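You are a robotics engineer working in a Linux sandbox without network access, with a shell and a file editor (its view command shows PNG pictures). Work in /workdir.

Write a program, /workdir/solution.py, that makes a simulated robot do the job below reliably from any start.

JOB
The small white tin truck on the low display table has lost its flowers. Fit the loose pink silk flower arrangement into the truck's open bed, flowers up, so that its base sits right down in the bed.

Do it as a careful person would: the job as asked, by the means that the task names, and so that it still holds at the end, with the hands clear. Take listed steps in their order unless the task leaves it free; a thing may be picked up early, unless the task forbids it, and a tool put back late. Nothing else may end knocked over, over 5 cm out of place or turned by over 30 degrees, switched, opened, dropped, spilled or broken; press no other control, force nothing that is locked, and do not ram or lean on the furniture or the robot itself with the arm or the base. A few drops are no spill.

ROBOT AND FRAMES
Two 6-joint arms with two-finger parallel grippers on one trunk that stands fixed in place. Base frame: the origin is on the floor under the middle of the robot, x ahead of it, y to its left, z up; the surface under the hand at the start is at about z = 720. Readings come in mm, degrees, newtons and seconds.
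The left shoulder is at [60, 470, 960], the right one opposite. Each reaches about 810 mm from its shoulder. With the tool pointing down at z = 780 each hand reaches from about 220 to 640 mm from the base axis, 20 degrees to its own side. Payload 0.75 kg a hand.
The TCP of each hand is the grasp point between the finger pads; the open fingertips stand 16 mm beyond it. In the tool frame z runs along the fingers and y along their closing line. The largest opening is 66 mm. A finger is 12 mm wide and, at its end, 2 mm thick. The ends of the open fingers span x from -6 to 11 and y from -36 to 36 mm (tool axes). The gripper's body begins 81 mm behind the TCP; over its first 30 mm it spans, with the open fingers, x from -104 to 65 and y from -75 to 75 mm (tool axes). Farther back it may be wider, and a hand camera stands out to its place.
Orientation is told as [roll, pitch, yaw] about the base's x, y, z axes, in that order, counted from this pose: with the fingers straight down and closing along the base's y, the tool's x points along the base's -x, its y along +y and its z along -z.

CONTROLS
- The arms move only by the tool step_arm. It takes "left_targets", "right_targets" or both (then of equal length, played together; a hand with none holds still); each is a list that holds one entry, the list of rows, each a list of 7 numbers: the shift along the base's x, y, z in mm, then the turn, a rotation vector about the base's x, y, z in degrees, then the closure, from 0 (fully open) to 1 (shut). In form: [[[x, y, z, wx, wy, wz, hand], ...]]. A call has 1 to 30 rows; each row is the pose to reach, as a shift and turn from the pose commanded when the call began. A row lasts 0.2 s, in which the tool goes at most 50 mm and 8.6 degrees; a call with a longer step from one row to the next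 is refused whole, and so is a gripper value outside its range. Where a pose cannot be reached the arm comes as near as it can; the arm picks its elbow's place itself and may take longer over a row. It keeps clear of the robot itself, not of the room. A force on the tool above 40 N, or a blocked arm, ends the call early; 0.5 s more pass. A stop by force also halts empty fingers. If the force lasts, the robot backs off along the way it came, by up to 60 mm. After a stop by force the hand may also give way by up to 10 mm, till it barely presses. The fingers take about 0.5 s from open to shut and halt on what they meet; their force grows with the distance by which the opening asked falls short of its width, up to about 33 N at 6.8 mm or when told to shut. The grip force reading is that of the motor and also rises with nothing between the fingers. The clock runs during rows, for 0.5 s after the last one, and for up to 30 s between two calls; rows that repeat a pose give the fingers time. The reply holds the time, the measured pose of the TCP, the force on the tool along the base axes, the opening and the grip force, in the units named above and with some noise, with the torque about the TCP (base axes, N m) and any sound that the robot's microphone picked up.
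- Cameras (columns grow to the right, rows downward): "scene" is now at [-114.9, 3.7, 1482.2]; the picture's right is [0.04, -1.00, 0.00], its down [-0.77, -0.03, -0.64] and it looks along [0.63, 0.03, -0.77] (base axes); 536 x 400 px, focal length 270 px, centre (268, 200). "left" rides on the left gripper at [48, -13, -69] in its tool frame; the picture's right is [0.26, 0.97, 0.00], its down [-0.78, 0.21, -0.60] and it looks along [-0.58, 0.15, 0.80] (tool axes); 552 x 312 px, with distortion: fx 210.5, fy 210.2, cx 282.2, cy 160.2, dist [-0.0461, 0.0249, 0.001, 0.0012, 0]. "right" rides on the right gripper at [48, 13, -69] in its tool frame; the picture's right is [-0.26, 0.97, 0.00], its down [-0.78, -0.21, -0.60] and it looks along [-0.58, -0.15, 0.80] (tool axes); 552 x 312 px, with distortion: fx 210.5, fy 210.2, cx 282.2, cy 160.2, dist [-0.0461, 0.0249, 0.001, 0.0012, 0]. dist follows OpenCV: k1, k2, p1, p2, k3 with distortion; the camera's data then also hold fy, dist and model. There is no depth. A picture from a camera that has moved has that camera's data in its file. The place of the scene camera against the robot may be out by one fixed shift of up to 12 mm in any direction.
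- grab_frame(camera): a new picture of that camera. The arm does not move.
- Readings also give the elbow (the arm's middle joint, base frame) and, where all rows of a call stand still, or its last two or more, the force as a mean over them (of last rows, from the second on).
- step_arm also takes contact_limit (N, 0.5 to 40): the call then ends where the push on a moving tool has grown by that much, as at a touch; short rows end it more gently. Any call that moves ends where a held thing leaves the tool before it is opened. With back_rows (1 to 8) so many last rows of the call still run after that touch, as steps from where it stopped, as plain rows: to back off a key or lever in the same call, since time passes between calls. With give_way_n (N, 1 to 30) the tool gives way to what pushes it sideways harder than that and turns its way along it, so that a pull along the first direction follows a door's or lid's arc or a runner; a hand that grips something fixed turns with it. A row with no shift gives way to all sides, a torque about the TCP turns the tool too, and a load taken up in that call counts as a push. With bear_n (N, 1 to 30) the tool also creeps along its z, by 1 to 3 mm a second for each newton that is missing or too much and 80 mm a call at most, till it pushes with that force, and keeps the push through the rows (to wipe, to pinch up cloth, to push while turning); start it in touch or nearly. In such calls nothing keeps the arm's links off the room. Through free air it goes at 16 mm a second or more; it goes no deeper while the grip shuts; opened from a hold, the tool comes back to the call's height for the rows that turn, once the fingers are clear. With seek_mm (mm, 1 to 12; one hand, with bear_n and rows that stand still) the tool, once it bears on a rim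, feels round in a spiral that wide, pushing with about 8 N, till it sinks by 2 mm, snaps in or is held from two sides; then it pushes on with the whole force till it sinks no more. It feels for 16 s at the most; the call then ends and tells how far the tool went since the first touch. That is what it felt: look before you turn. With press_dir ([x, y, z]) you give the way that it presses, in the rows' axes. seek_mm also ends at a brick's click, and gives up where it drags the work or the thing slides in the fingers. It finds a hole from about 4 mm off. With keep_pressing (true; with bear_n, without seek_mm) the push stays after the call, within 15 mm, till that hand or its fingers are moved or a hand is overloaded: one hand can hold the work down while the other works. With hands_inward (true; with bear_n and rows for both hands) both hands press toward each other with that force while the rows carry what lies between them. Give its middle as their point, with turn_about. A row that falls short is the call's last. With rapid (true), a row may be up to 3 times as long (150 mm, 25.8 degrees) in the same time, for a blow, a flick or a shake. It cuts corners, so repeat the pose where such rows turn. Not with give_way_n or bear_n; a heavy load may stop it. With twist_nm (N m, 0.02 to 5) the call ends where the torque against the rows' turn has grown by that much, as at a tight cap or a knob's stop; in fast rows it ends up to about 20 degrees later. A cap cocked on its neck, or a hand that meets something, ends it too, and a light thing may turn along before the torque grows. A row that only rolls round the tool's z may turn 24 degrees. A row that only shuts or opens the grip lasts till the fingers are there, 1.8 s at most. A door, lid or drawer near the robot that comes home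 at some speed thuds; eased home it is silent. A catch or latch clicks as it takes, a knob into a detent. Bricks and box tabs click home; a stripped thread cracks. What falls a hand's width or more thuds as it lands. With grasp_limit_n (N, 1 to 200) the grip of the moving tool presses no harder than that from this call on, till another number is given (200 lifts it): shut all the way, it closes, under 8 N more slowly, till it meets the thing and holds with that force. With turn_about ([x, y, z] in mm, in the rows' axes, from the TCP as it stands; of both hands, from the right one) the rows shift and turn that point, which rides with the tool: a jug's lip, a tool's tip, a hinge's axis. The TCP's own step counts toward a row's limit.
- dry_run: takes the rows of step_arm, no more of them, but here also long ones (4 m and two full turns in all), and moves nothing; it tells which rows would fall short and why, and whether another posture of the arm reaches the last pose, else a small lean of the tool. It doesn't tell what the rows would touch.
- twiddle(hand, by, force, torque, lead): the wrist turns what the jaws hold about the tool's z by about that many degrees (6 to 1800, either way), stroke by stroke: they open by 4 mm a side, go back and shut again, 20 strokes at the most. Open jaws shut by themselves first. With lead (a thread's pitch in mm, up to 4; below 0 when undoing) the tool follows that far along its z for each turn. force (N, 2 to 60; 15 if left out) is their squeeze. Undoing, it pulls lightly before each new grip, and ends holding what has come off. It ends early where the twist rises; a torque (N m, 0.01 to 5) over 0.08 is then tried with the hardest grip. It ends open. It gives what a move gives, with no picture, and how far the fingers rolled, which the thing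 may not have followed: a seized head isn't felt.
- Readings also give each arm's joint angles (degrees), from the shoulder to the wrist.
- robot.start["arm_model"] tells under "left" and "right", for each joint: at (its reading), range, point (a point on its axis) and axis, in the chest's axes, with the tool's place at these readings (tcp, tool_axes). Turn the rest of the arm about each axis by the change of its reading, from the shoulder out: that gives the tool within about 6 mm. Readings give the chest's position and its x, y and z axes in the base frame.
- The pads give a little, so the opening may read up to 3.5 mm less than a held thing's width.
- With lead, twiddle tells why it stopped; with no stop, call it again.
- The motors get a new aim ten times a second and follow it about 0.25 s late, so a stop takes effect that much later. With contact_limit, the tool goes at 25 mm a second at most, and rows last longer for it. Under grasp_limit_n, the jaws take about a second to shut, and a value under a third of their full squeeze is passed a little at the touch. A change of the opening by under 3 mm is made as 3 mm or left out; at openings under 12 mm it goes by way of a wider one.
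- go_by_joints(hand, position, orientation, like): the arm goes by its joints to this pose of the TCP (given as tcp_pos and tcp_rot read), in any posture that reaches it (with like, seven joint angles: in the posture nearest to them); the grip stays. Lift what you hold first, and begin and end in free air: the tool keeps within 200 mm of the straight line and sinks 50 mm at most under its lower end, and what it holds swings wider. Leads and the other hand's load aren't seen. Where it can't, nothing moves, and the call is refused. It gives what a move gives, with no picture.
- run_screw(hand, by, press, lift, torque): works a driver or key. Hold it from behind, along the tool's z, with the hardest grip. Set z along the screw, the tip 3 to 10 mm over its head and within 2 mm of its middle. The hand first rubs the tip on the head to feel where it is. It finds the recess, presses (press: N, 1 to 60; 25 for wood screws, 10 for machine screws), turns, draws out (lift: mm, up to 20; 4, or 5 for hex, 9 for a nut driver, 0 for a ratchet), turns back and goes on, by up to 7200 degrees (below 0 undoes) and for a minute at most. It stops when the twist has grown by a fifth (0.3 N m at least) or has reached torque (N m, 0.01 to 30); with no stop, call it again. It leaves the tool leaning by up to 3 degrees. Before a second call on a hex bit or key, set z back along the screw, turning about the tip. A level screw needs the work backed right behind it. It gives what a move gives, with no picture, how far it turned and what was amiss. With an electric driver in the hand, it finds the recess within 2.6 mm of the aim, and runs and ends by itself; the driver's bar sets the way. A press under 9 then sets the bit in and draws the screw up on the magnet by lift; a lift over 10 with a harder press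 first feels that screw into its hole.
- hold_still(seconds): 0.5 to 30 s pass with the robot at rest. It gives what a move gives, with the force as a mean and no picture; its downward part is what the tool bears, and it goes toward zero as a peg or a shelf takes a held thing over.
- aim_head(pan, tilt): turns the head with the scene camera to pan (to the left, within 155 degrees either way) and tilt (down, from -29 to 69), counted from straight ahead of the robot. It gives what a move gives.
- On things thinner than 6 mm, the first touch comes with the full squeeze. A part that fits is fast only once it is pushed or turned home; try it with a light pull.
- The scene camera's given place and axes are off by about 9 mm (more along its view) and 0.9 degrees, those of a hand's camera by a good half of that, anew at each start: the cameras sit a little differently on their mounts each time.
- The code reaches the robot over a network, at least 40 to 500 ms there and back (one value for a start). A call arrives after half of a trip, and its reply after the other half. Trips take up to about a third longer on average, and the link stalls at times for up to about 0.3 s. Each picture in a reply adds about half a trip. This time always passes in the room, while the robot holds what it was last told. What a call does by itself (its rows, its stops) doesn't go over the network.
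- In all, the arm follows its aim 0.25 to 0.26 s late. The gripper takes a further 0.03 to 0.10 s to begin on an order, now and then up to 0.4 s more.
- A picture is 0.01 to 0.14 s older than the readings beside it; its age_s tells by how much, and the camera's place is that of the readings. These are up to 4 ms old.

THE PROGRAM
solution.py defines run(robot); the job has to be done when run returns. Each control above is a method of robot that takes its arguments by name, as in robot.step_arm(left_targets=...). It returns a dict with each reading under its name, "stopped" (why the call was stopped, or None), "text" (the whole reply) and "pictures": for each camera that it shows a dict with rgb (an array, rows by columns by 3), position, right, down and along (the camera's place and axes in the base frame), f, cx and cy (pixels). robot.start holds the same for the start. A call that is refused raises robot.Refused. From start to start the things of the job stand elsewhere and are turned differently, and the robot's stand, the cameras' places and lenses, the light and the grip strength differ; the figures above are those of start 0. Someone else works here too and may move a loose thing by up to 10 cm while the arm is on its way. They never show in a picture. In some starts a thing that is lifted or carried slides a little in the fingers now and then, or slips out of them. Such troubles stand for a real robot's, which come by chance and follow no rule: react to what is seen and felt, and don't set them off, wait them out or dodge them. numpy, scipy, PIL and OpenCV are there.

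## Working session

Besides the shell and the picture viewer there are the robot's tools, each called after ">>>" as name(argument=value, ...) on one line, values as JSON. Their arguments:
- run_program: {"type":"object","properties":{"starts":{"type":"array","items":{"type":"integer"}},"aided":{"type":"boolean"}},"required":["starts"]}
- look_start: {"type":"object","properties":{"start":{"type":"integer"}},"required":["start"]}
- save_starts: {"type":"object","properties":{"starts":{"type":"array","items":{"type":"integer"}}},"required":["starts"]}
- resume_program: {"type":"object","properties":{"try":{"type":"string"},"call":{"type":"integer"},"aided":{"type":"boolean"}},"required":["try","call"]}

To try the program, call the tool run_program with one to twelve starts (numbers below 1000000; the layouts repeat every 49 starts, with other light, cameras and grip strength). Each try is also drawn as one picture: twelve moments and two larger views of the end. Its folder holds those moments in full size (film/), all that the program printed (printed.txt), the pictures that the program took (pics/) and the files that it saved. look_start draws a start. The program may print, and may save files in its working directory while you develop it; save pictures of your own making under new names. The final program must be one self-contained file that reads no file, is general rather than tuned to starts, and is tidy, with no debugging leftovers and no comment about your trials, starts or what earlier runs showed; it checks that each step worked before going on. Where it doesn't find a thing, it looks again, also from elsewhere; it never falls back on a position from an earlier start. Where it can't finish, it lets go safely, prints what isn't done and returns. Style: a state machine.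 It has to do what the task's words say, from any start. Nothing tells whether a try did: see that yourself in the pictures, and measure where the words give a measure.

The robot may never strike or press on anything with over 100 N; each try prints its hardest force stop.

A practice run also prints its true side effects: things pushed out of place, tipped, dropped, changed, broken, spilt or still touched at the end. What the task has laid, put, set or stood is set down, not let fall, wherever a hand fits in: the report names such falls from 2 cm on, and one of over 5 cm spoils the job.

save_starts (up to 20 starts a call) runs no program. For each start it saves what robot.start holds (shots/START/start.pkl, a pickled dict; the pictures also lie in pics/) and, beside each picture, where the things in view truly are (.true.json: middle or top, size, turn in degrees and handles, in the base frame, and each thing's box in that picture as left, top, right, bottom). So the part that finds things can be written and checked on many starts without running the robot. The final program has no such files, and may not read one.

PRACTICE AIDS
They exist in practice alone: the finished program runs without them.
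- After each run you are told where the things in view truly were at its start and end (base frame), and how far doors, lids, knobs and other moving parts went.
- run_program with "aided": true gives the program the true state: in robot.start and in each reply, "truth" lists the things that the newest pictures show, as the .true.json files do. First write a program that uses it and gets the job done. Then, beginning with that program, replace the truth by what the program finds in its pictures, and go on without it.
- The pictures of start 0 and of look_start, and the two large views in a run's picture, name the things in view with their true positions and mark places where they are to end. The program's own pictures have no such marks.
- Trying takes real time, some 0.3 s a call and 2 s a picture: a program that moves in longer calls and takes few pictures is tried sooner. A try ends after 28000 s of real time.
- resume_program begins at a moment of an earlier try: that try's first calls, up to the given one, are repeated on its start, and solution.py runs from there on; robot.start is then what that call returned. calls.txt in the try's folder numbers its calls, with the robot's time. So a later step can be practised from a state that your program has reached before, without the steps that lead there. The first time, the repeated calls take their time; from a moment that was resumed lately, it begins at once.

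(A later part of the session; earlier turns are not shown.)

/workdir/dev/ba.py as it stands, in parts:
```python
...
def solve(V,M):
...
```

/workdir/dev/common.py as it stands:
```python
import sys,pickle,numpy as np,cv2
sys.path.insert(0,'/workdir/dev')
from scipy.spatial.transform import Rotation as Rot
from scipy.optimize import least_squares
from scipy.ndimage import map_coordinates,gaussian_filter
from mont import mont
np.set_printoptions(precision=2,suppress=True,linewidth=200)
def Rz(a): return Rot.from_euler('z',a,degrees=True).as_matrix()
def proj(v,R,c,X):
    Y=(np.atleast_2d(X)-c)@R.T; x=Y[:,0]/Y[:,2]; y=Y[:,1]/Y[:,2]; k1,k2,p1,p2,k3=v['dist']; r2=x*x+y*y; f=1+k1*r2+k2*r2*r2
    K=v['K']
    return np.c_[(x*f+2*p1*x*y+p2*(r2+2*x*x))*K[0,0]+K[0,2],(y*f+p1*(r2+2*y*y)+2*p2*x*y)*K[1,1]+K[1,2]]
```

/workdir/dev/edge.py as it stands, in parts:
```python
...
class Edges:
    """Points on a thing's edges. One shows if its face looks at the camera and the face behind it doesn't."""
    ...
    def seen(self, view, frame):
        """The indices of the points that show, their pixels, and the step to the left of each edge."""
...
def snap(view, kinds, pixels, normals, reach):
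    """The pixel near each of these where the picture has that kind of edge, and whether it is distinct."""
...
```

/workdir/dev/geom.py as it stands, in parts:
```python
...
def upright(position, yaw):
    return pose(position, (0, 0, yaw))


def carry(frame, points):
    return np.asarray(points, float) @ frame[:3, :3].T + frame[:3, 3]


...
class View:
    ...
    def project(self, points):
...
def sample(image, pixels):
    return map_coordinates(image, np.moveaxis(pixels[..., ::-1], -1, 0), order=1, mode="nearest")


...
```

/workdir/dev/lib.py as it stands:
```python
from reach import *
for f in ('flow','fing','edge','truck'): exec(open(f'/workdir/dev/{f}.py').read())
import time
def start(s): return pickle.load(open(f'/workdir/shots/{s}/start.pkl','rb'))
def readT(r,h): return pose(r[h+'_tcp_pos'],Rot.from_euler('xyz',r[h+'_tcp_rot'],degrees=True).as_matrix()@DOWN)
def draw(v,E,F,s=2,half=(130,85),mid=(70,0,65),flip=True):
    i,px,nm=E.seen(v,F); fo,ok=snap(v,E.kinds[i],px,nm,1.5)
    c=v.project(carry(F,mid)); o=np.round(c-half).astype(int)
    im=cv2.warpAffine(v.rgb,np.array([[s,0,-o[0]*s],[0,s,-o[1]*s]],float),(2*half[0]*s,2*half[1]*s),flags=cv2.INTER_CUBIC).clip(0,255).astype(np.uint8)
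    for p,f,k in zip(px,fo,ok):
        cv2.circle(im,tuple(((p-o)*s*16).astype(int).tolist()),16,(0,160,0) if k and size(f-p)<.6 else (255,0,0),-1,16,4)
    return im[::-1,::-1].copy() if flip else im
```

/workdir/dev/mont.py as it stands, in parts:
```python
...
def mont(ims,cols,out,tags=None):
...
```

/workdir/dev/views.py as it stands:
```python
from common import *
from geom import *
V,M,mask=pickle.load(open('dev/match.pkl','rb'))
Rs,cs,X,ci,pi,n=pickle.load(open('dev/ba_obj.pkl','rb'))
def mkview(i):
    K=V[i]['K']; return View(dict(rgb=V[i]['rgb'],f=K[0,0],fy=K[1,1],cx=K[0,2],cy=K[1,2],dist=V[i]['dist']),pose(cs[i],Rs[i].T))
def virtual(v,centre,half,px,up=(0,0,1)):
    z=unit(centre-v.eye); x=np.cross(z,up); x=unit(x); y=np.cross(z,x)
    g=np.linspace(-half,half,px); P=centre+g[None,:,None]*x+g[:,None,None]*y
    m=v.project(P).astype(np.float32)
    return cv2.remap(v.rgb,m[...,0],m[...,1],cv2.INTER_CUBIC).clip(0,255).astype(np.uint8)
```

>>> run_program(starts=[4,9], aided=true)

```text
start 4: the program ran to its end; ended at 174 s after 101 calls; force stops 0; side effects: none; picture: runs/017_start4/film.png
truly, at the start (base frame, mm): small silk flower arrangement middle [412.0, -213.0, 793.0], turned -19.0 degrees; third top-shelf truck bed top [467.0, 50.0, 751.0], turned 0.0 degrees; third top-shelf truck rear wheels middle [458.0, 50.0, 747.0], turned to 0.0 degrees (shut 0.0, open 360.0); small tin truck middle [555.0, 50.0, 804.0], turned 0.0 degrees; boxwood sprig middle [747.0, -227.0, 740.0], turned 0.0 degrees
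truly, at the end (base frame, mm): small silk flower arrangement middle [412.0, -213.0, 793.0], turned -19.0 degrees; third top-shelf truck bed top [467.0, 50.0, 751.0], turned 0.0 degrees; third top-shelf truck rear wheels middle [458.0, 50.0, 747.0], turned to 0.0 degrees (shut 0.0, open 360.0); small tin truck middle [555.0, 50.0, 804.0], turned 0.0 degrees; third top-shelf truck front wheels middle [645.0, 50.0, 747.0], turned to 0.0 degrees (shut 0.0, open 360.0); navy ceramic pumpkin middle [578.0, 468.0, 814.0], turned -93.0 degrees; boxwood sprig middle [747.0, -227.0, 740.0], turned 0.0 degrees; jar candle middle [784.0, 330.0, 1004.0], turned -92.0 degrees
truly, parts that move: third top-shelf truck rear wheels turns from 0 (shut) to 360 (open) degrees: 0 at the start, 0 to 0 on the way, 0 at the end; third top-shelf truck front wheels turns from 0 (shut) to 360 (open) degrees: 0 at the start, 0 to 0 on the way, 0 at the end
far [-0.12  0.29 -1.72 -0.07  0.11  0.05  2.94] [0.98 1.43 1.63 0.24 0.14 0.1  0.25] [2.17 4.6 ]
fix [ 0.83 -0.39 -1.16  0.   -0.08 -0.04  1.36] [1.05 1.01 1.12 0.2  0.19 0.16 0.15] [3.65 2.01]
fix2 [ 0.38 -0.67  0.05 -0.13 -0.05 -0.02  1.08] [1.   1.   1.38 0.28 0.19 0.19 0.06] [1.95 2.87]
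down [ 0.21  0.35  0.45 -0.11 -0.2   0.04  1.46] [1.18 0.92 1.21 0.21 0.18 0.19 0.05] [2.54 2.24]

start 9: the program ran to its end; ended at 187 s after 101 calls; force stops 0; side effects: none; picture: runs/017_start9/film.png
truly, at the start (base frame, mm): small silk flower arrangement middle [459.0, -149.0, 793.0], turned 21.0 degrees; third top-shelf truck bed top [517.0, 50.0, 751.0], turned 0.0 degrees; third top-shelf truck rear wheels middle [508.0, 50.0, 747.0], turned to 0.0 degrees (shut 0.0, open 360.0); small tin truck middle [605.0, 50.0, 804.0], turned 0.0 degrees; third top-shelf truck front wheels middle [695.0, 50.0, 747.0], turned to 0.0 degrees (shut 0.0, open 360.0); navy ceramic pumpkin middle [628.0, 468.0, 814.0], turned -93.0 degrees
truly, at the end (base frame, mm): small silk flower arrangement middle [459.0, -149.0, 793.0], turned 21.0 degrees; third top-shelf truck bed top [517.0, 50.0, 751.0], turned 0.0 degrees; third top-shelf truck rear wheels middle [508.0, 50.0, 747.0], turned to 0.0 degrees (shut 0.0, open 360.0); small tin truck middle [605.0, 50.0, 804.0], turned 0.0 degrees; third top-shelf truck front wheels middle [695.0, 50.0, 747.0], turned to 0.0 degrees (shut 0.0, open 360.0); navy ceramic pumpkin middle [628.0, 468.0, 814.0], turned -93.0 degrees
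truly, parts that move: third top-shelf truck rear wheels turns from 0 (shut) to 360 (open) degrees: 0 at the start, 0 to 0 on the way, 0 at the end; third top-shelf truck front wheels turns from 0 (shut) to 360 (open) degrees: 0 at the start, 0 to 0 on the way, 0 at the end
far [ 0.82  0.25 -1.36 -0.05  0.02  0.06  3.09] [1.12 1.18 1.44 0.2  0.2  0.19 0.25] [3.73 2.59]
fix [-0.09  0.36 -1.38  0.05  0.02  0.    1.5 ] [1.17 1.18 1.34 0.2  0.15 0.18 0.15] [2.23 3.1 ]
fix2 [-0.08  0.05 -0.18 -0.02 -0.02  0.04  1.2 ] [1.14 1.09 1.39 0.25 0.18 0.23 0.07] [2.26 2.22]
down [-0.44  0.8  -1.62 -0.01 -0.07 -0.06  1.61] [0.91 1.16 1.18 0.21 0.17 0.16 0.06] [2.72 2.94]
```

```bash
cd /workdir; cat > /tmp/t.py <<'E'
import sys; sys.path.insert(0,'dev')
from lib import *
from views import mkview,virtual
def block_chains(p):
    hx,hy,z0,cx,cy,ox,oy=p; out=[]
    for k in range(4):
        R=upright([0,0,0],90*k); d,w=(hx,hy) if k%2==0 else (hy,hx); cd,cw=(cx,cy) if k%2==0 else (cy,cx)
        f=carry(R,(1,0,0)); o=np.array([ox,oy,0])
        out+=[(STEP,f,(0,0,-1),carry(R,[(d,w-6,z0),(d,6-w,z0)])+o),(STEP,f,carry(R,(0,-1,0)),carry(R,[(cd,-cw,5),(cd,-cw,37)])+o),(STEP,f,carry(R,(0,1,0)),carry(R,[(cd,cw,37),(cd,cw,5)])+o)]
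    return out
Vs=[mkview(i) for i in range(46,93)]; p=np.array([52.5,35.5,0,51.6,34.6,0,0]); I=np.eye(4)
for r in (3,2,1.5,1.5):
    E=Edges(block_chains(p),4.01); D=[Edges(block_chains(p+.001*w),4.01).points-E.points for w in np.eye(7)]; A=[];e=[]
    for v in Vs:
        i,px,nm=E.seen(v,I); fo,ok=snap(v,E.kinds[i],px,nm,r); ok&=sample(v.grey,fo-2*nm)<.6*sample(v.grey,fo+2*nm); i,fo,nm=i[ok],fo[ok],nm[ok]
        f=lambda X:((v.project(X[i])-fo)*nm).sum(1); e.append(f(E.points)); A.append(np.array([f(E.points+d)-e[-1] for d in D]).T/.001)
    A=np.vstack(A);e=np.concatenate(e);w=1/(.25+e*e); p=p-np.linalg.solve(A.T*w@A+np.eye(7),A.T*w@e); print(p,len(e),np.median(abs(e)))
mont([draw(Vs[i-46],E,I,2,(95,75),(0,0,55)) for i in (47,52,58,64,69,71,73,76,80,86,88,92)],4,'/tmp/a.png')
E
python3 /tmp/t.py
```

```text
[53.13 36.37  1.8  52.66 34.91 -0.14  0.  ] 640 0.7375135570764678
[53.21 36.48  1.99 52.8  34.9  -0.15  0.02] 633 0.15485543012619588
[53.23 36.49  2.02 52.84 34.91 -0.15  0.03] 624 0.1465339213609727
[53.23 36.49  2.02 52.86 34.9  -0.15  0.03] 625 0.14437188208103147
```

```bash
cd /workdir; ls; ls -la dev; wc -l dev/*.py; cat dev/geom.py
```

```text
dev
pics
runs
shots
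solution.py
start0
tab.py
total 230740
drwxr-xr-x 2 agent agent     4096 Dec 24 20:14 .
drwxr-xr-x 7 agent agent     4096 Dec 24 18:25 ..
-rw-r--r-- 1 agent agent     3207 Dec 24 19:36 arm0.py
-rw-r--r-- 1 agent agent     5837 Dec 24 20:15 arms.py
-rw-r--r-- 1 agent agent  1426251 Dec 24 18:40 ba.pkl
-rw-r--r-- 1 agent agent     4149 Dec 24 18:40 ba.py
-rw-r--r-- 1 agent agent  1426251 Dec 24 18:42 ba_obj.pkl
-rw-r--r-- 1 agent agent     2053 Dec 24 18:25 base.py
-rw-r--r-- 1 agent agent      236 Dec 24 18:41 box.pkl
-rw-r--r-- 1 agent agent     2597 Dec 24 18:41 boxfit.py
-rw-r--r-- 1 agent agent 50054451 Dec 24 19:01 cloud.pkl
-rw-r--r-- 1 agent agent      626 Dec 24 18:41 common.py
-rw-r--r-- 1 agent agent 68205374 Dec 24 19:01 depth.pkl
-rw-r--r-- 1 agent agent   306042 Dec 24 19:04 dots.pkl
-rw-r--r-- 1 agent agent     2915 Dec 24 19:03 dots.py
-rw-r--r-- 1 agent agent     2792 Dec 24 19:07 dots2.npy
-rw-r--r-- 1 agent agent     3337 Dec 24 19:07 dots2.py
-rw-r--r-- 1 agent agent      843 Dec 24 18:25 e1.py
-rw-r--r-- 1 agent agent      913 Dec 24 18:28 e2.py
-rw-r--r-- 1 agent agent      979 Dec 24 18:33 e3.py
-rw-r--r-- 1 agent agent     1310 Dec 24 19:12 e4.py
-rw-r--r-- 1 agent agent     2386 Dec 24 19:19 e5.py
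-rw-r--r-- 1 agent agent     1782 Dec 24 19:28 e6.py
-rw-r--r-- 1 agent agent     1245 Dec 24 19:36 e7.py
-rw-r--r-- 1 agent agent     1726 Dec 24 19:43 e8.py
-rw-r--r-- 1 agent agent     1283 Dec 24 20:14 e9.py
-rw-r--r-- 1 agent agent     4838 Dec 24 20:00 edge.py
-rw-r--r-- 1 agent agent     2593 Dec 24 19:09 fing.py
-rw-r--r-- 1 agent agent     6068 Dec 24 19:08 flow.py
-rw-r--r-- 1 agent agent     1837 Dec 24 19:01 fuse.py
-rw-r--r-- 1 agent agent     3646 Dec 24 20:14 geom.py
-rw-r--r-- 1 agent agent     1054 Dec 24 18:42 kin.py
-rw-r--r-- 1 agent agent      840 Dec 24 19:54 lib.py
-rw-r--r-- 1 agent agent 63998979 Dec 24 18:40 match.pkl
-rw-r--r-- 1 agent agent      830 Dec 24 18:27 mont.py
-rw-r--r-- 1 agent agent     1832 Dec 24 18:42 mvs.py
-rw-r--r-- 1 agent agent     1883 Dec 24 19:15 reach.py
-rw-r--r-- 1 agent agent     2643 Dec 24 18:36 sfm.py
-rw-r--r-- 1 agent agent     2042 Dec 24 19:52 tF.pkl
-rw-r--r-- 1 agent agent     2801 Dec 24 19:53 tP.pkl
-rw-r--r-- 1 agent agent     2881 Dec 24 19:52 tcal.py
-rw-r--r-- 1 agent agent     2205 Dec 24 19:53 tcal2.py
-rw-r--r-- 1 agent agent     9972 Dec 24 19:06 tipres.pkl
-rw-r--r-- 1 agent agent 50654944 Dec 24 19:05 tips.pkl
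-rw-r--r-- 1 agent agent     1749 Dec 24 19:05 tips.py
-rw-r--r-- 1 agent agent     3090 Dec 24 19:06 tips2.py
-rw-r--r-- 1 agent agent     3929 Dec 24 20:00 truck.py
-rw-r--r-- 1 agent agent      609 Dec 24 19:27 views.py
   58 dev/arm0.py
  114 dev/arms.py
   72 dev/ba.py
   39 dev/base.py
   52 dev/boxfit.py
   12 dev/common.py
   49 dev/dots.py
   56 dev/dots2.py
   20 dev/e1.py
   24 dev/e2.py
   26 dev/e3.py
   23 dev/e4.py
   36 dev/e5.py
   30 dev/e6.py
   18 dev/e7.py
   27 dev/e8.py
   16 dev/e9.py
   90 dev/edge.py
   48 dev/fing.py
  115 dev/flow.py
   30 dev/fuse.py
  105 dev/geom.py
   19 dev/kin.py
   12 dev/lib.py
   16 dev/mont.py
   33 dev/mvs.py
   35 dev/reach.py
   52 dev/sfm.py
   44 dev/tcal.py
   34 dev/tcal2.py
   27 dev/tips.py
   52 dev/tips2.py
   80 dev/truck.py
   11 dev/views.py
 1475 total
import itertools

import cv2
import numpy as np
from numpy.lib.stride_tricks import sliding_window_view
from scipy.interpolate import interp1d
from scipy.ndimage import gaussian_filter1d, map_coordinates
from scipy.optimize import least_squares
from scipy.spatial.transform import Rotation


# ---------------------------------------------------------------- poses (4 x 4, mm, degrees)

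def pose(position=(0, 0, 0), turn=(0, 0, 0)):
    """A pose from a position and a rotation vector or matrix."""
    out = np.eye(4)
    out[:3, :3] = turn if np.ndim(turn) == 2 else Rotation.from_rotvec(turn, degrees=True).as_matrix()
    out[:3, 3] = position
    return out


def upright(position, yaw):
    return pose(position, (0, 0, yaw))


def carry(frame, points):
    return np.asarray(points, float) @ frame[:3, :3].T + frame[:3, 3]


def shifted(frame, shift):
    return pose(shift) @ frame


def turn_between(start, goal):
    return Rotation.from_matrix(goal[:3, :3] @ start[:3, :3].T).as_rotvec(degrees=True)


def yaw_of(frame):
    return np.degrees(np.arctan2(frame[1, 0] - frame[0, 1], frame[0, 0] + frame[1, 1]))


def tilt_of(frame):
    return np.degrees(np.arccos(np.clip(frame[2, 2], -1, 1)))


def unit(vectors):
    return vectors / np.maximum(np.linalg.norm(vectors, axis=-1, keepdims=True), 1e-9)


inverse = np.linalg.inv
size = np.linalg.norm


# ---------------------------------------------------------------- pictures

class View:
    """A picture with its lens and the pose of its camera."""

    def __init__(self, picture, frame=None):
        self.rgb = np.asarray(picture["rgb"], np.float32)
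        self.grey = self.rgb.mean(2)
        self.log_grey = np.log(self.grey + 20)
        self.focal = picture["f"]
        self.lens = np.array([[self.focal, 0, picture["cx"]],
                              [0, picture.get("fy", self.focal), picture["cy"]], [0, 0, 1]])
        self.dist = np.array(picture.get("dist", np.zeros(5)), float)
        if frame is None:
            axes = np.array([picture["right"], picture["down"], picture["along"]]).T
            frame = pose(picture["position"], Rotation.from_matrix(axes).as_matrix())
        self.frame = frame
        self.eye = frame[:3, 3]

    def depth(self, points):
        return (points - self.eye) @ self.frame[:3, 2]

    def project(self, points):
        local = (points - self.eye) @ self.frame[:3, :3]
        x, y = np.moveaxis(np.clip(local[..., :2] / np.maximum(local[..., 2:], 1), -2, 2), -1, 0)
        k1, k2, p1, p2, k3 = self.dist
        r2 = x * x + y * y
        gain = 1 + r2 * (k1 + r2 * (k2 + r2 * k3))
        flat = np.stack([x * gain + 2 * p1 * x * y + p2 * (r2 + 2 * x * x),
                         y * gain + 2 * p2 * x * y + p1 * (r2 + 2 * y * y)], -1)
        return flat * self.lens.diagonal()[:2] + self.lens[:2, 2]

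    def rays(self, pixels):
        flat = cv2.undistortPoints(np.reshape(pixels, (-1, 1, 2)).astype(float), self.lens, self.dist)[:, 0]
        return np.c_[flat, np.ones(len(flat))] @ self.frame[:3, :3].T

    def at_height(self, pixels, height):
        """Where the rays through these pixels come down to that height."""
        rays = self.rays(pixels)
        return self.eye + rays * ((height - self.eye[2]) / np.minimum(rays[:, 2:], -1e-3))

    def shows(self, pixels, margin=2):
        limit = np.array(self.rgb.shape[1::-1]) - 1 - margin
        return ((pixels >= margin) & (pixels <= limit)).all(-1)


def sample(image, pixels):
    return map_coordinates(image, np.moveaxis(pixels[..., ::-1], -1, 0), order=1, mode="nearest")


def blur(image, sigma):
    return cv2.GaussianBlur(image, (0, 0), sigma)
```

```bash
cd /workdir; cat dev/flow.py dev/edge.py
```

```text
# ---------------------------------------------------------------- the flower arrangement
# Its frame: origin under the middle of the block, x along the block toward the end that has no flowers.

BLOCK = np.array([105.0, 71.0, 58.0])
FLOWER_MIDDLE = np.array([-12.0, 0.0, 97.0])
# The dark centre of each blossom: its place, and the way it faces.
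BLOSSOMS = np.array([
    [-54.4, -18.6, 103.8, 0.1, -0.4, 0.9], [-12.7, -41.9, 94.7, -0.1, -0.2, 1.0],
    [38.7, 38.1, 100.4, 0.2, 0.0, 1.0], [32.7, -44.4, 88.3, 0.4, -0.1, 0.9],
    [-17.8, 40.2, 102.2, 0.0, 0.3, 1.0], [-49.6, -36.0, 88.8, -0.3, 0.1, 0.9],
    [21.1, 41.9, 93.4, -0.4, 0.4, 0.8], [49.8, 34.1, 92.6, 0.5, -0.1, 0.9],
    [13.6, -52.1, 86.6, 0.1, -0.5, 0.9], [-49.0, -1.2, 107.0, -0.1, -0.7, 0.7],
    [28.8, 29.7, 100.4, 0.2, 0.4, 0.9], [-64.9, 3.6, 106.8, -0.1, 0.4, 0.9],
    [2.2, -36.6, 93.6, 0.2, -0.7, 0.7], [0.1, -48.5, 92.0, 0.3, -0.7, 0.6],
    [-57.9, 37.0, 88.6, 0.0, 0.7, 0.7], [-56.0, -42.2, 86.5, -0.8, -0.1, 0.6],
    [-71.7, -10.8, 103.7, -0.7, -0.1, 0.7], [42.7, 22.6, 94.7, 0.8, -0.3, 0.5],
    [-69.9, -43.8, 77.4, -0.7, -0.1, 0.7], [-4.7, -55.1, 81.6, 0.2, -0.9, 0.4],
    [-52.5, 48.7, 83.1, -0.1, 0.8, 0.6], [-66.8, 13.5, 91.7, -0.1, 0.9, 0.4],
    [-44.3, -49.4, 71.2, 0.5, -0.9, 0.1], [-68.0, -22.6, 93.1, -0.5, -0.8, 0.4],
    [-58.6, -53.1, 79.1, -0.5, -0.7, 0.5], [-20.0, -45.6, 83.9, -0.4, -0.9, 0.2],
    [29.3, -58.1, 80.2, 0.2, -0.7, 0.7], [-78.4, -0.6, 91.9, -0.9, 0.2, 0.3],
    [-68.6, 39.0, 81.2, -0.8, 0.3, 0.5], [-19.5, 67.8, 85.3, 0.0, 0.9, 0.4],
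    [42.7, 47.7, 91.2, 0.4, 0.7, 0.6], [50.4, 37.0, 76.9, 0.9, 0.1, 0.3],
    [38.3, -49.7, 66.2, 0.9, -0.3, 0.3],
])


def find_dots(view, radius):
    """Pixels of small dark red spots that have lighter petals all round at that radius."""
    green = blur(view.rgb[..., 1], max(0.5, 0.22 * radius))
    dip = blur(green, 0.5 * radius) - green
    tint = blur(view.rgb, 0.3 * radius)
    peaks = (dip == cv2.dilate(dip, np.ones((3, 3)))) & (dip > 0.015 * green) & (tint[..., 0] > 1.15 * tint[..., 1])
    rows, cols = np.nonzero(peaks[1:-1, 1:-1])
    pixels = np.c_[cols, rows] + 1.0
    for axis, step in enumerate(np.eye(2)):
        before, here, after = (sample(dip, pixels.round() + k * step) for k in (-1, 0, 1))
        pixels[:, axis] += np.clip(0.5 * (before - after) / (before - 2 * here + after - 1e-6), -0.49, 0.49)
    angles = np.arange(16) * np.pi / 8
    ring = sample(green, pixels[:, None] + radius * np.c_[np.cos(angles), np.sin(angles)])
    centre = sample(green, pixels)
    rise = ring.min(1) - centre
    return pixels[(rise > 0.03 * (centre + 15)) & (rise > 0.25 * (np.median(ring, 1) - centre))]


def dots_near(view, middle):
    radius = np.clip(2.6 * view.focal / max(view.depth(middle), 1), 2.4, 7)
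    return find_dots(view, radius)


def facing_blossoms(view, frame):
    places = carry(frame, BLOSSOMS[:, :3])
    facing = (unit(view.eye - places) * unit(BLOSSOMS[:, 3:] @ frame[:3, :3].T)).sum(1) > 0.35
    return BLOSSOMS[facing & view.shows(view.project(places), 4) & (view.depth(places) > 30), :3]


def match_blossoms(view, dots, frame, gate):
    places = facing_blossoms(view, frame)
    if not len(places) or not len(dots):
        return places[:0], dots[:0]
    gaps = size(view.project(carry(frame, places))[:, None] - dots, axis=2)
    near = gaps.min(1) < gate
    return places[near], dots[gaps.argmin(1)[near]]


def adjust(frame, pivot, misfit, spread, scale):
    """Robustly move a pose so that misfit(pose), in pixels, gets small; spread is how far it may be off."""
    about = frame @ pose(pivot)
    moved = lambda step: about @ pose(step[:3], step[3:]) @ pose(-pivot)
    step = np.zeros(6)
    for _ in range(4):
        error = misfit(moved(step))
        slope = np.array([misfit(moved(step + 0.01 * way)) - error for way in np.eye(6)]).T / 0.01
        weight = 1 / (scale ** 2 + error ** 2)
        stiffness = 1 / np.square(spread)
        step = step - np.linalg.solve(slope.T * weight @ slope + np.diag(stiffness),
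                                      slope.T * weight @ error + stiffness * step)
    return moved(step)


def fit_blossoms(view, dots, frame, gates=(4, 3, 2, 1.5, 1.2)):
    """Refine the arrangement's pose; also gives how well the blossoms agree (about 1 for each)."""
    for gate in gates:
        places, pixels = match_blossoms(view, dots, frame, gate)
        if len(places) < 4:
            return frame, 0.0
        frame = adjust(frame, FLOWER_MIDDLE, lambda f: (view.project(carry(f, places)) - pixels).ravel(),
                       [12, 12, 12, 4, 4, 4], 0.3 * gate)
    places, pixels = match_blossoms(view, dots, frame, gates[-1])
    error = size(view.project(carry(frame, places)) - pixels, axis=1)
    return frame, np.exp(-(error / 0.9) ** 2).sum()


def locate_flowers(view, near, reach):
    """The pose of the upright arrangement whose flowers lie within reach of near, and its agreement."""
    dots = dots_near(view, near)
    dots = dots[size(view.at_height(dots, near[2]) - near, axis=1) < reach + 90] if len(dots) else dots
    if len(dots) < 6:
        return None, 0.0
    guesses = []
    for yaw, rise in itertools.product(range(0, 360, 4), (-14, 0, 14)):
        frame = upright(near + [0, 0, rise], yaw) @ pose(-FLOWER_MIDDLE)
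        places = carry(frame, BLOSSOMS[:, :3])
        places = places[(unit(view.eye - places) * (BLOSSOMS[:, 3:] @ frame[:3, :3].T)).sum(1) > 0.5]
        rays = view.rays(dots)
        hits = view.eye + rays * ((places[:, None, 2:] - view.eye[2]) / np.minimum(rays[:, 2:], -1e-3))
        shifts = (hits - places[:, None])[..., :2].reshape(-1, 2)
        bins = np.arange(-reach, reach + 1, 1.5)
        votes = blur(np.histogram2d(*shifts.T, bins=(bins, bins))[0], 1.2)
        best = np.unravel_index(votes.argmax(), votes.shape)
        guesses.append((votes.max(), shifted(frame, [*(bins[list(best)] + 0.75), 0])))
    guesses.sort(key=lambda guess: -guess[0])
    return max((fit_blossoms(view, dots, frame) for _, frame in guesses[:12]), key=lambda fit: fit[1])


# ---------------------------------------------------------------- edge models

STEP, SEAM, CORNER = range(3)       # lighter on the left of the way it runs; a thin dark line; any change


class Edges:
    """Points on a thing's edges. One shows if its face looks at the camera and the face behind it doesn't."""

    def __init__(self, chains, spacing):
        rows = []
        for kind, face, behind, corners in chains:
            corners = np.array(corners, float)
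            for a, b in zip(corners[:-1], corners[1:]):
                count = max(1, round(size(b - a) / spacing))
                rows += [[kind, *(a + (k + 0.5) / count * (b - a)), *unit(b - a), *face, *behind] for k in range(count)]
        rows = np.array(rows)
        self.kinds = rows[:, 0].astype(int)
        self.points, self.tangents, self.faces, self.behind = np.split(rows[:, 1:], 4, axis=1)

    def seen(self, view, frame):
        """The indices of the points that show, their pixels, and the step to the left of each edge."""
        sight = unit(carry(inverse(frame), view.eye) - self.points)
        points = carry(frame, self.points)
        pixels, normals = across(view, points, self.tangents @ frame[:3, :3].T)
        shown = (((sight * self.faces).sum(1) > 0.25) & ((sight * self.behind).sum(1) <= 0)
                 & (np.abs((sight * self.tangents).sum(1)) < 0.95) & (view.depth(points) > 30) & view.shows(pixels, 4))
        return np.flatnonzero(shown), pixels[shown], normals[shown]


def across(view, points, tangents):
    """The pixels of points on lines, and the unit step to the left of each line in the picture."""
    pixels = view.project(points)
    way = unit(view.project(points + tangents) - pixels)
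    return pixels, np.stack([way[..., 1], -way[..., 0]], -1)


def snap(view, kinds, pixels, normals, reach):
    """The pixel near each of these where the picture has that kind of edge, and whether it is distinct."""
    steps = np.arange(-reach - 3, reach + 3.01, 0.5)
    line = pixels[:, None] + steps[:, None] * normals[:, None]
    along = normals[:, None, ::-1] * [1, -1]
    profile = sum(sample(view.grey, line + k * along) for k in (-1.2, 0, 1.2)) / 3
    rise = gaussian_filter1d(profile, 1.2, order=1) * 6
    dip = gaussian_filter1d(profile - profile.mean(1, keepdims=True), 1.8, order=2) * 16
    response = np.choose(kinds[:, None], [rise, dip, np.abs(rise)])[:, 5:-5]
    steps = steps[5:-5]
    before, here, after = response[:, :-2], response[:, 1:-1], response[:, 2:]
    peaks = np.where((here >= before) & (here > after), here, 0)
    best = np.arange(len(pixels)), (peaks * np.exp(-0.5 * (steps[1:-1] / reach) ** 2)).argmax(1)
    between = 0.25 * (before - after)[best] / np.minimum((before - 2 * here + after)[best], -1e-6)
    offset = steps[1:-1][best[1]] + np.clip(between, -0.25, 0.25)
    return pixels + normals * offset[:, None], peaks[best] > 4


def match_edges(view, edges, frame, reach):
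    """A function that gives a pose's misfit to the edges found near this pose, and how many should show."""
    index, pixels, normals = edges.seen(view, frame)
    found, distinct = snap(view, edges.kinds[index], pixels, normals, reach)
    points, found, normals = edges.points[index[distinct]], found[distinct], normals[distinct]
    return lambda f: ((view.project(carry(f, points)) - found) * normals).sum(1), len(index)


def agreement(error):
    return np.exp(-(error / 0.7) ** 2).sum()


def slide_edges(view, edges, guesses, reach, stride):
    """Slide each guessed pose over the picture to where its edges run the picture's way; best first."""
    gx, gy = (cv2.Sobel(blur(view.grey, 0.7), cv2.CV_32F, *way) / 8 for way in ((1, 0), (0, 1)))
    spread = 0.6 * stride + 0.4
    energy = blur(gx * gx + gy * gy, spread) + 2
    grain = np.dstack([blur(gx * gx - gy * gy, spread), blur(2 * gx * gy, spread)]) / energy[..., None]
    grain = np.pad(grain, ((reach, reach), (reach, reach), (0, 0)))
    windows = sliding_window_view(grain, (2 * reach + 1, 2 * reach + 1), (0, 1))[..., ::stride, ::stride]
    ranked = []
    for frame in guesses:
        index, pixels, normals = edges.seen(view, frame)
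        if len(index) < 20:
            continue
        ways = np.c_[normals[:, 0] ** 2 - normals[:, 1] ** 2, 2 * normals.prod(1)].astype(np.float32)
        cols, rows = pixels.round().astype(int).T
        votes = np.tensordot(ways, windows[rows, cols], 2) / np.sqrt(len(index))
        shift = np.array(np.unravel_index(votes.argmax(), votes.shape))[::-1] * stride - reach
        ranked.append((votes.max(), frame, pixels.mean(0), shift))
    ranked.sort(key=lambda entry: -entry[0])
    for _, frame, pixel, shift in ranked:
        before, after = view.rays([pixel, pixel + shift])
        yield shifted(frame, (after - before) * view.depth(carry(frame, edges.points.mean(0))))
```

```bash
cd /workdir; cat dev/truck.py dev/arms.py
```

```text
# ---------------------------------------------------------------- the truck
# Its frame: origin on the table under the middle of the bed, x toward the cab.

BED_FLOOR, BED_RIM = 31.0, 87.0
BED = np.array([113.0, 79.0])
TRUCK_MIDDLE = np.array([50.0, 0.0, 70.0])
UP, RIGHT, REAR, NONE = (0, 0, 1), (0, -1, 0), (-1, 0, 0), (0, 0, 0)


def wheel(x):
    angles = np.radians(np.arange(60, -241, -25))
    return np.c_[x + 18 * np.cos(angles), np.full(len(angles), -60), 27 + 18 * np.sin(angles)]


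def with_left_side(chains):
    mirror = np.array([1, -1, 1])
    return [(kind, face * side, NONE, (corners * side)[::side[1]])
            for kind, face, corners in chains for side in (np.abs(mirror), mirror)]


TRUCK_MARKS = with_left_side([
    (STEP, UP, [(42, -39.6, 86.7), (-56.7, -39.6, 86.7), (-56.7, 0, 86.7)]),           # rim
    (STEP, RIGHT, wheel(-8.7)), (STEP, RIGHT, wheel(177.6)),
    (STEP, RIGHT, [(120, -39.5, 97.8), (69, -39.5, 97.8)]),                             # window
    (STEP, RIGHT, [(67.9, -42, 100), (67.9, -42, 135.1), (112, -42, 135.1)]),
    (SEAM, RIGHT, [(57.9, -42, 34), (57.9, -42, 83)]),                                  # door
    (SEAM, RIGHT, [(134, -42, 60), (134, -42, 94)]),
    (SEAM, RIGHT, [(75, -43.4, 84.3), (88, -43.4, 84.3)]),
    (SEAM, RIGHT, [(152, -38.7, 82.4), (198, -38.7, 82.4)]),                            # hood
    (STEP, RIGHT, [(40, -61.7, 24.6), (135, -61.7, 24.6)]),                             # running board
    (SEAM, REAR, [(56.7, 0, 135.5), (56.7, -38, 135.5)]),                               # cab
    (CORNER, REAR, [(56.7, -41.8, 93), (56.7, -41.8, 130)]),
    (STEP, REAR, [(-59.3, 0, 70.1), (-59.3, -15, 70.1), (-59.3, -15, 61.5)]),           # price label
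    (SEAM, REAR, [(-59.3, 0, 54.1), (-59.3, -11, 54.1)]),
    (STEP, REAR, [(-59.3, 0, 27), (-59.3, -40, 27)]),                                   # tailgate
    (CORNER, REAR, [(-59.3, -42.3, 45), (-59.3, -42.3, 83)]),
])
TRUCK_TOP = with_left_side([
    (CORNER, UP, [(-45, -62, 53), (28, -62, 53)]), (CORNER, UP, [(148, -62, 53), (212, -62, 53)]),   # fenders
    (CORNER, UP, [(60, 0, 143), (60, -40, 143), (117, -40, 143), (117, 0, 143)]),                    # roof
])
TRUCK = Edges(TRUCK_MARKS, 4)
TRUCK_ROUGHLY = Edges(TRUCK_MARKS + TRUCK_TOP, 12)


def fit_truck(view, frame, reaches=(4, 3, 2, 1.5)):
    """Refine the truck's pose; also gives how many more of its edge points agree than would by chance."""
    for reach in reaches:
        misfit, count = match_edges(view, TRUCK, frame, reach)
        frame = adjust(frame, TRUCK_MIDDLE, misfit, [10, 10, 10, 3, 3, 3], 0.3 * reach)
    return frame, agreement(misfit(frame)) - 0.35 * count


def best_truck(view, guesses, reach, stride):
    slid = itertools.islice(slide_edges(view, TRUCK_ROUGHLY, guesses, reach, stride), 10)
    fits = [fit_truck(view, frame) for frame in slid]
    if not fits:
        return None, 0.0
    return fit_truck(view, max(fits, key=lambda fit: fit[1])[0], (2, 1.5))


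def search_truck(view, table):
    """Look for the truck in the whole picture, wherever an arm could reach it."""
    height, width = view.grey.shape
    pixels = np.mgrid[20:width:40, 20:height:40].reshape(2, -1).T
    places = view.at_height(pixels, table + TRUCK_MIDDLE[2])
    places = places[(places[:, 0] > 200) & (size(places[:, :2], axis=1) < 750)]
    guesses = (upright(place, yaw) @ pose(-TRUCK_MIDDLE) for place in places for yaw in range(-180, 180, 9))
    return best_truck(view, guesses, 22, 2)


def locate_truck(view, frame):
    """Look for the truck near this pose."""
    middle = carry(frame, TRUCK_MIDDLE)
    sight = middle - view.eye
    guesses = (pose(middle + farther * sight, roll * unit(sight)) @ upright(np.zeros(3), yaw) @ pose(-middle) @ frame
               for farther in (-0.1, -0.05, 0, 0.05, 0.1) for roll in (-5, 0, 5) for yaw in (-10, -5, 0, 5, 10))
    return best_truck(view, guesses, 48, 2)


# ---------------------------------------------------------------- the arms

HANDS = ("left", "right")
SHOULDER = np.array([60.0, -470.0, 960.0])          # the right one; the left arm is reckoned as its mirror image
MIRROR = {"left": np.diag([1.0, -1, 1, 1]), "right": np.eye(4)}
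UPPER_ARM, FOREARM, WRIST_TO_TCP, ELBOW_CRANK = 305.9, 300.0, 199.7, 11.23
JOINT_LOW, JOINT_HIGH = np.array([-100, -95, 24, -110, 12, -165]), np.array([120, 66, 165, 110, 120, 165])
JOINT_PLAY = np.array([0.22, 1.15, 0.55, 0.15, 0.3, 0.2])      # how far friction lets each joint trail its aim
DOWN = pose(turn=np.diag([-1.0, 1.0, -1.0]))
QUARTER = Rotation.from_euler("y", 90, degrees=True)


def pointing(position, heading, lean):
    """A tool pose whose fingers lean from straight down toward the heading, with the camera behind them."""
    return upright(position, heading) @ pose(turn=(0, -lean, 0)) @ DOWN


def joints_for(hand, tool):
    """The six joint angles that put the tool there; the arm is stretched where that is too far."""
    tool = MIRROR[hand] @ tool @ MIRROR[hand]
    wrist = tool[:3, 3] - WRIST_TO_TCP * tool[:3, 2] - SHOULDER
    span = np.clip(size(wrist), 50, UPPER_ARM + FOREARM - 0.01)
    base = np.degrees(np.arctan2(wrist[1], wrist[0]))
    rise = np.degrees(np.arctan2(wrist[2], size(wrist[:2])))
    at_shoulder = np.degrees(np.arccos((UPPER_ARM ** 2 + span ** 2 - FOREARM ** 2) / (2 * UPPER_ARM * span)))
    at_elbow = np.degrees(np.arccos((UPPER_ARM ** 2 + FOREARM ** 2 - span ** 2) / (2 * UPPER_ARM * FOREARM)))
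    shoulder, elbow = 90 - ELBOW_CRANK - rise - at_shoulder, 180 + ELBOW_CRANK - at_elbow
    forearm = Rotation.from_euler("ZY", [base, shoulder + elbow - 90], degrees=True)
    in_forearm = forearm.inv() * Rotation.from_matrix(tool[:3, :3]) * QUARTER.inv()
    return np.r_[base, shoulder, elbow, in_forearm.as_euler("XYX", degrees=True)]


def tool_at(hand, joints):
    base, shoulder, elbow = joints[:3]
    upper = Rotation.from_euler("ZY", [base, shoulder + ELBOW_CRANK - 90], degrees=True)
    forearm = Rotation.from_euler("ZY", [base, shoulder + elbow - 90], degrees=True)
    axes = (forearm * Rotation.from_euler("XYX", joints[3:], degrees=True) * QUARTER).as_matrix()
    position = SHOULDER + upper.apply([UPPER_ARM, 0, 0]) + forearm.apply([FOREARM, 0, 0]) + WRIST_TO_TCP * axes[:, 2]
    return MIRROR[hand] @ pose(position, axes) @ MIRROR[hand]


def leeway(hand, tool):
    """By how many degrees the tightest joint stays inside its comfortable range; below 0 if out of reach."""
    joints = joints_for(hand, tool)
    return min((joints - JOINT_LOW).min(), (JOINT_HIGH - joints).min())


def route(hand, stops, speed, turn_rate):
    """Tool poses 0.2 s apart on straight lines through the stops, starting and ending gently."""
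    joints = np.array([joints_for(hand, stop) for stop in stops])
    places = np.array([stop[:3, 3] for stop in stops])
    times = np.maximum(size(np.diff(places, axis=0), axis=1) / speed,
                       size(np.diff(joints[:, [0, 3, 4, 5]], axis=0), axis=1) / turn_rate)
    times = np.r_[0, np.cumsum(times + 1e-3)]
    share = np.linspace(0, 1, int(times[-1] / 0.2) + 3)[1:]
    moments = times[-1] * np.minimum(share * (0.6 + share * (2.05 - 1.65 * share)), 1)
    between = interp1d(times, np.c_[places, joints], axis=0)(moments)
    return [pose(row[:3], tool_at(hand, row[3:])[:3, :3]) for row in between]


def row_steps(start, goal):
    """Poses on the way to the goal, no farther apart than a row may step."""
    shift, turn = goal[:3, 3] - start[:3, 3], turn_between(start, goal)
    count = int(max(size(shift) / 48, size(turn) / 8.2)) + 1
    return [pose(start[:3, 3] + share * shift, pose(turn=share * turn)[:3, :3] @ start[:3, :3])
            for share in np.arange(1, count + 1) / count]


class Body:
    """The robot with its latest readings. Moves are aimed from the measured pose and lead each joint by its play."""

    def __init__(self, robot):
        self.robot = robot
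        self.reading = robot.start
        self.closure = dict.fromkeys(HANDS, 0.0)
        self.lead = {hand: np.zeros(6) for hand in HANDS}
        self.mount = {}

    def tool(self, hand):
        turn = Rotation.from_euler("xyz", self.reading[hand + "_tcp_rot"], degrees=True)
        return pose(self.reading[hand + "_tcp_pos"], turn.as_matrix()) @ DOWN

    def gap(self, hand):
        return self.reading[hand + "_finger_gap"]

    def send(self, hand, rows, **options):
        rows = [[*map(float, row), self.closure[hand]] for row in rows]
        self.reading = self.robot.step_arm(**{hand + "_targets": [rows]}, **options)
        return not self.reading["stopped"]

    def set_fingers(self, hand, closure):
        self.closure[hand] = closure
        self.send(hand, np.zeros((2, 6)))

    def move(self, hand, *goals, speed=140, turn_rate=30, **options):
        """Go through these tool poses; False if something stopped the arm."""
        aimed = self.tool(hand)
        joints, lead = joints_for(hand, aimed), self.lead[hand]
        aims = [aimed]
        for tool in route(hand, [aimed, *goals], speed, turn_rate):
            joints, before = joints_for(hand, tool), joints
            lead = np.clip(lead + 8 * (joints - before), -JOINT_PLAY, JOINT_PLAY)
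            aims += row_steps(aims[-1], tool_at(hand, joints + lead - self.lead[hand]))
        for first in range(1, len(aims), 30):
            part = aims[first:first + 30]
            if not self.send(hand, [np.r_[aim[:3, 3] - aimed[:3, 3], turn_between(aimed, aim)] for aim in part],
                             **options):
                self.lead[hand] = np.zeros(6)
                return False
            aimed = part[-1]
        self.lead[hand] = np.clip(lead + joints - joints_for(hand, self.tool(hand)), -JOINT_PLAY, JOINT_PLAY)
        return True
```

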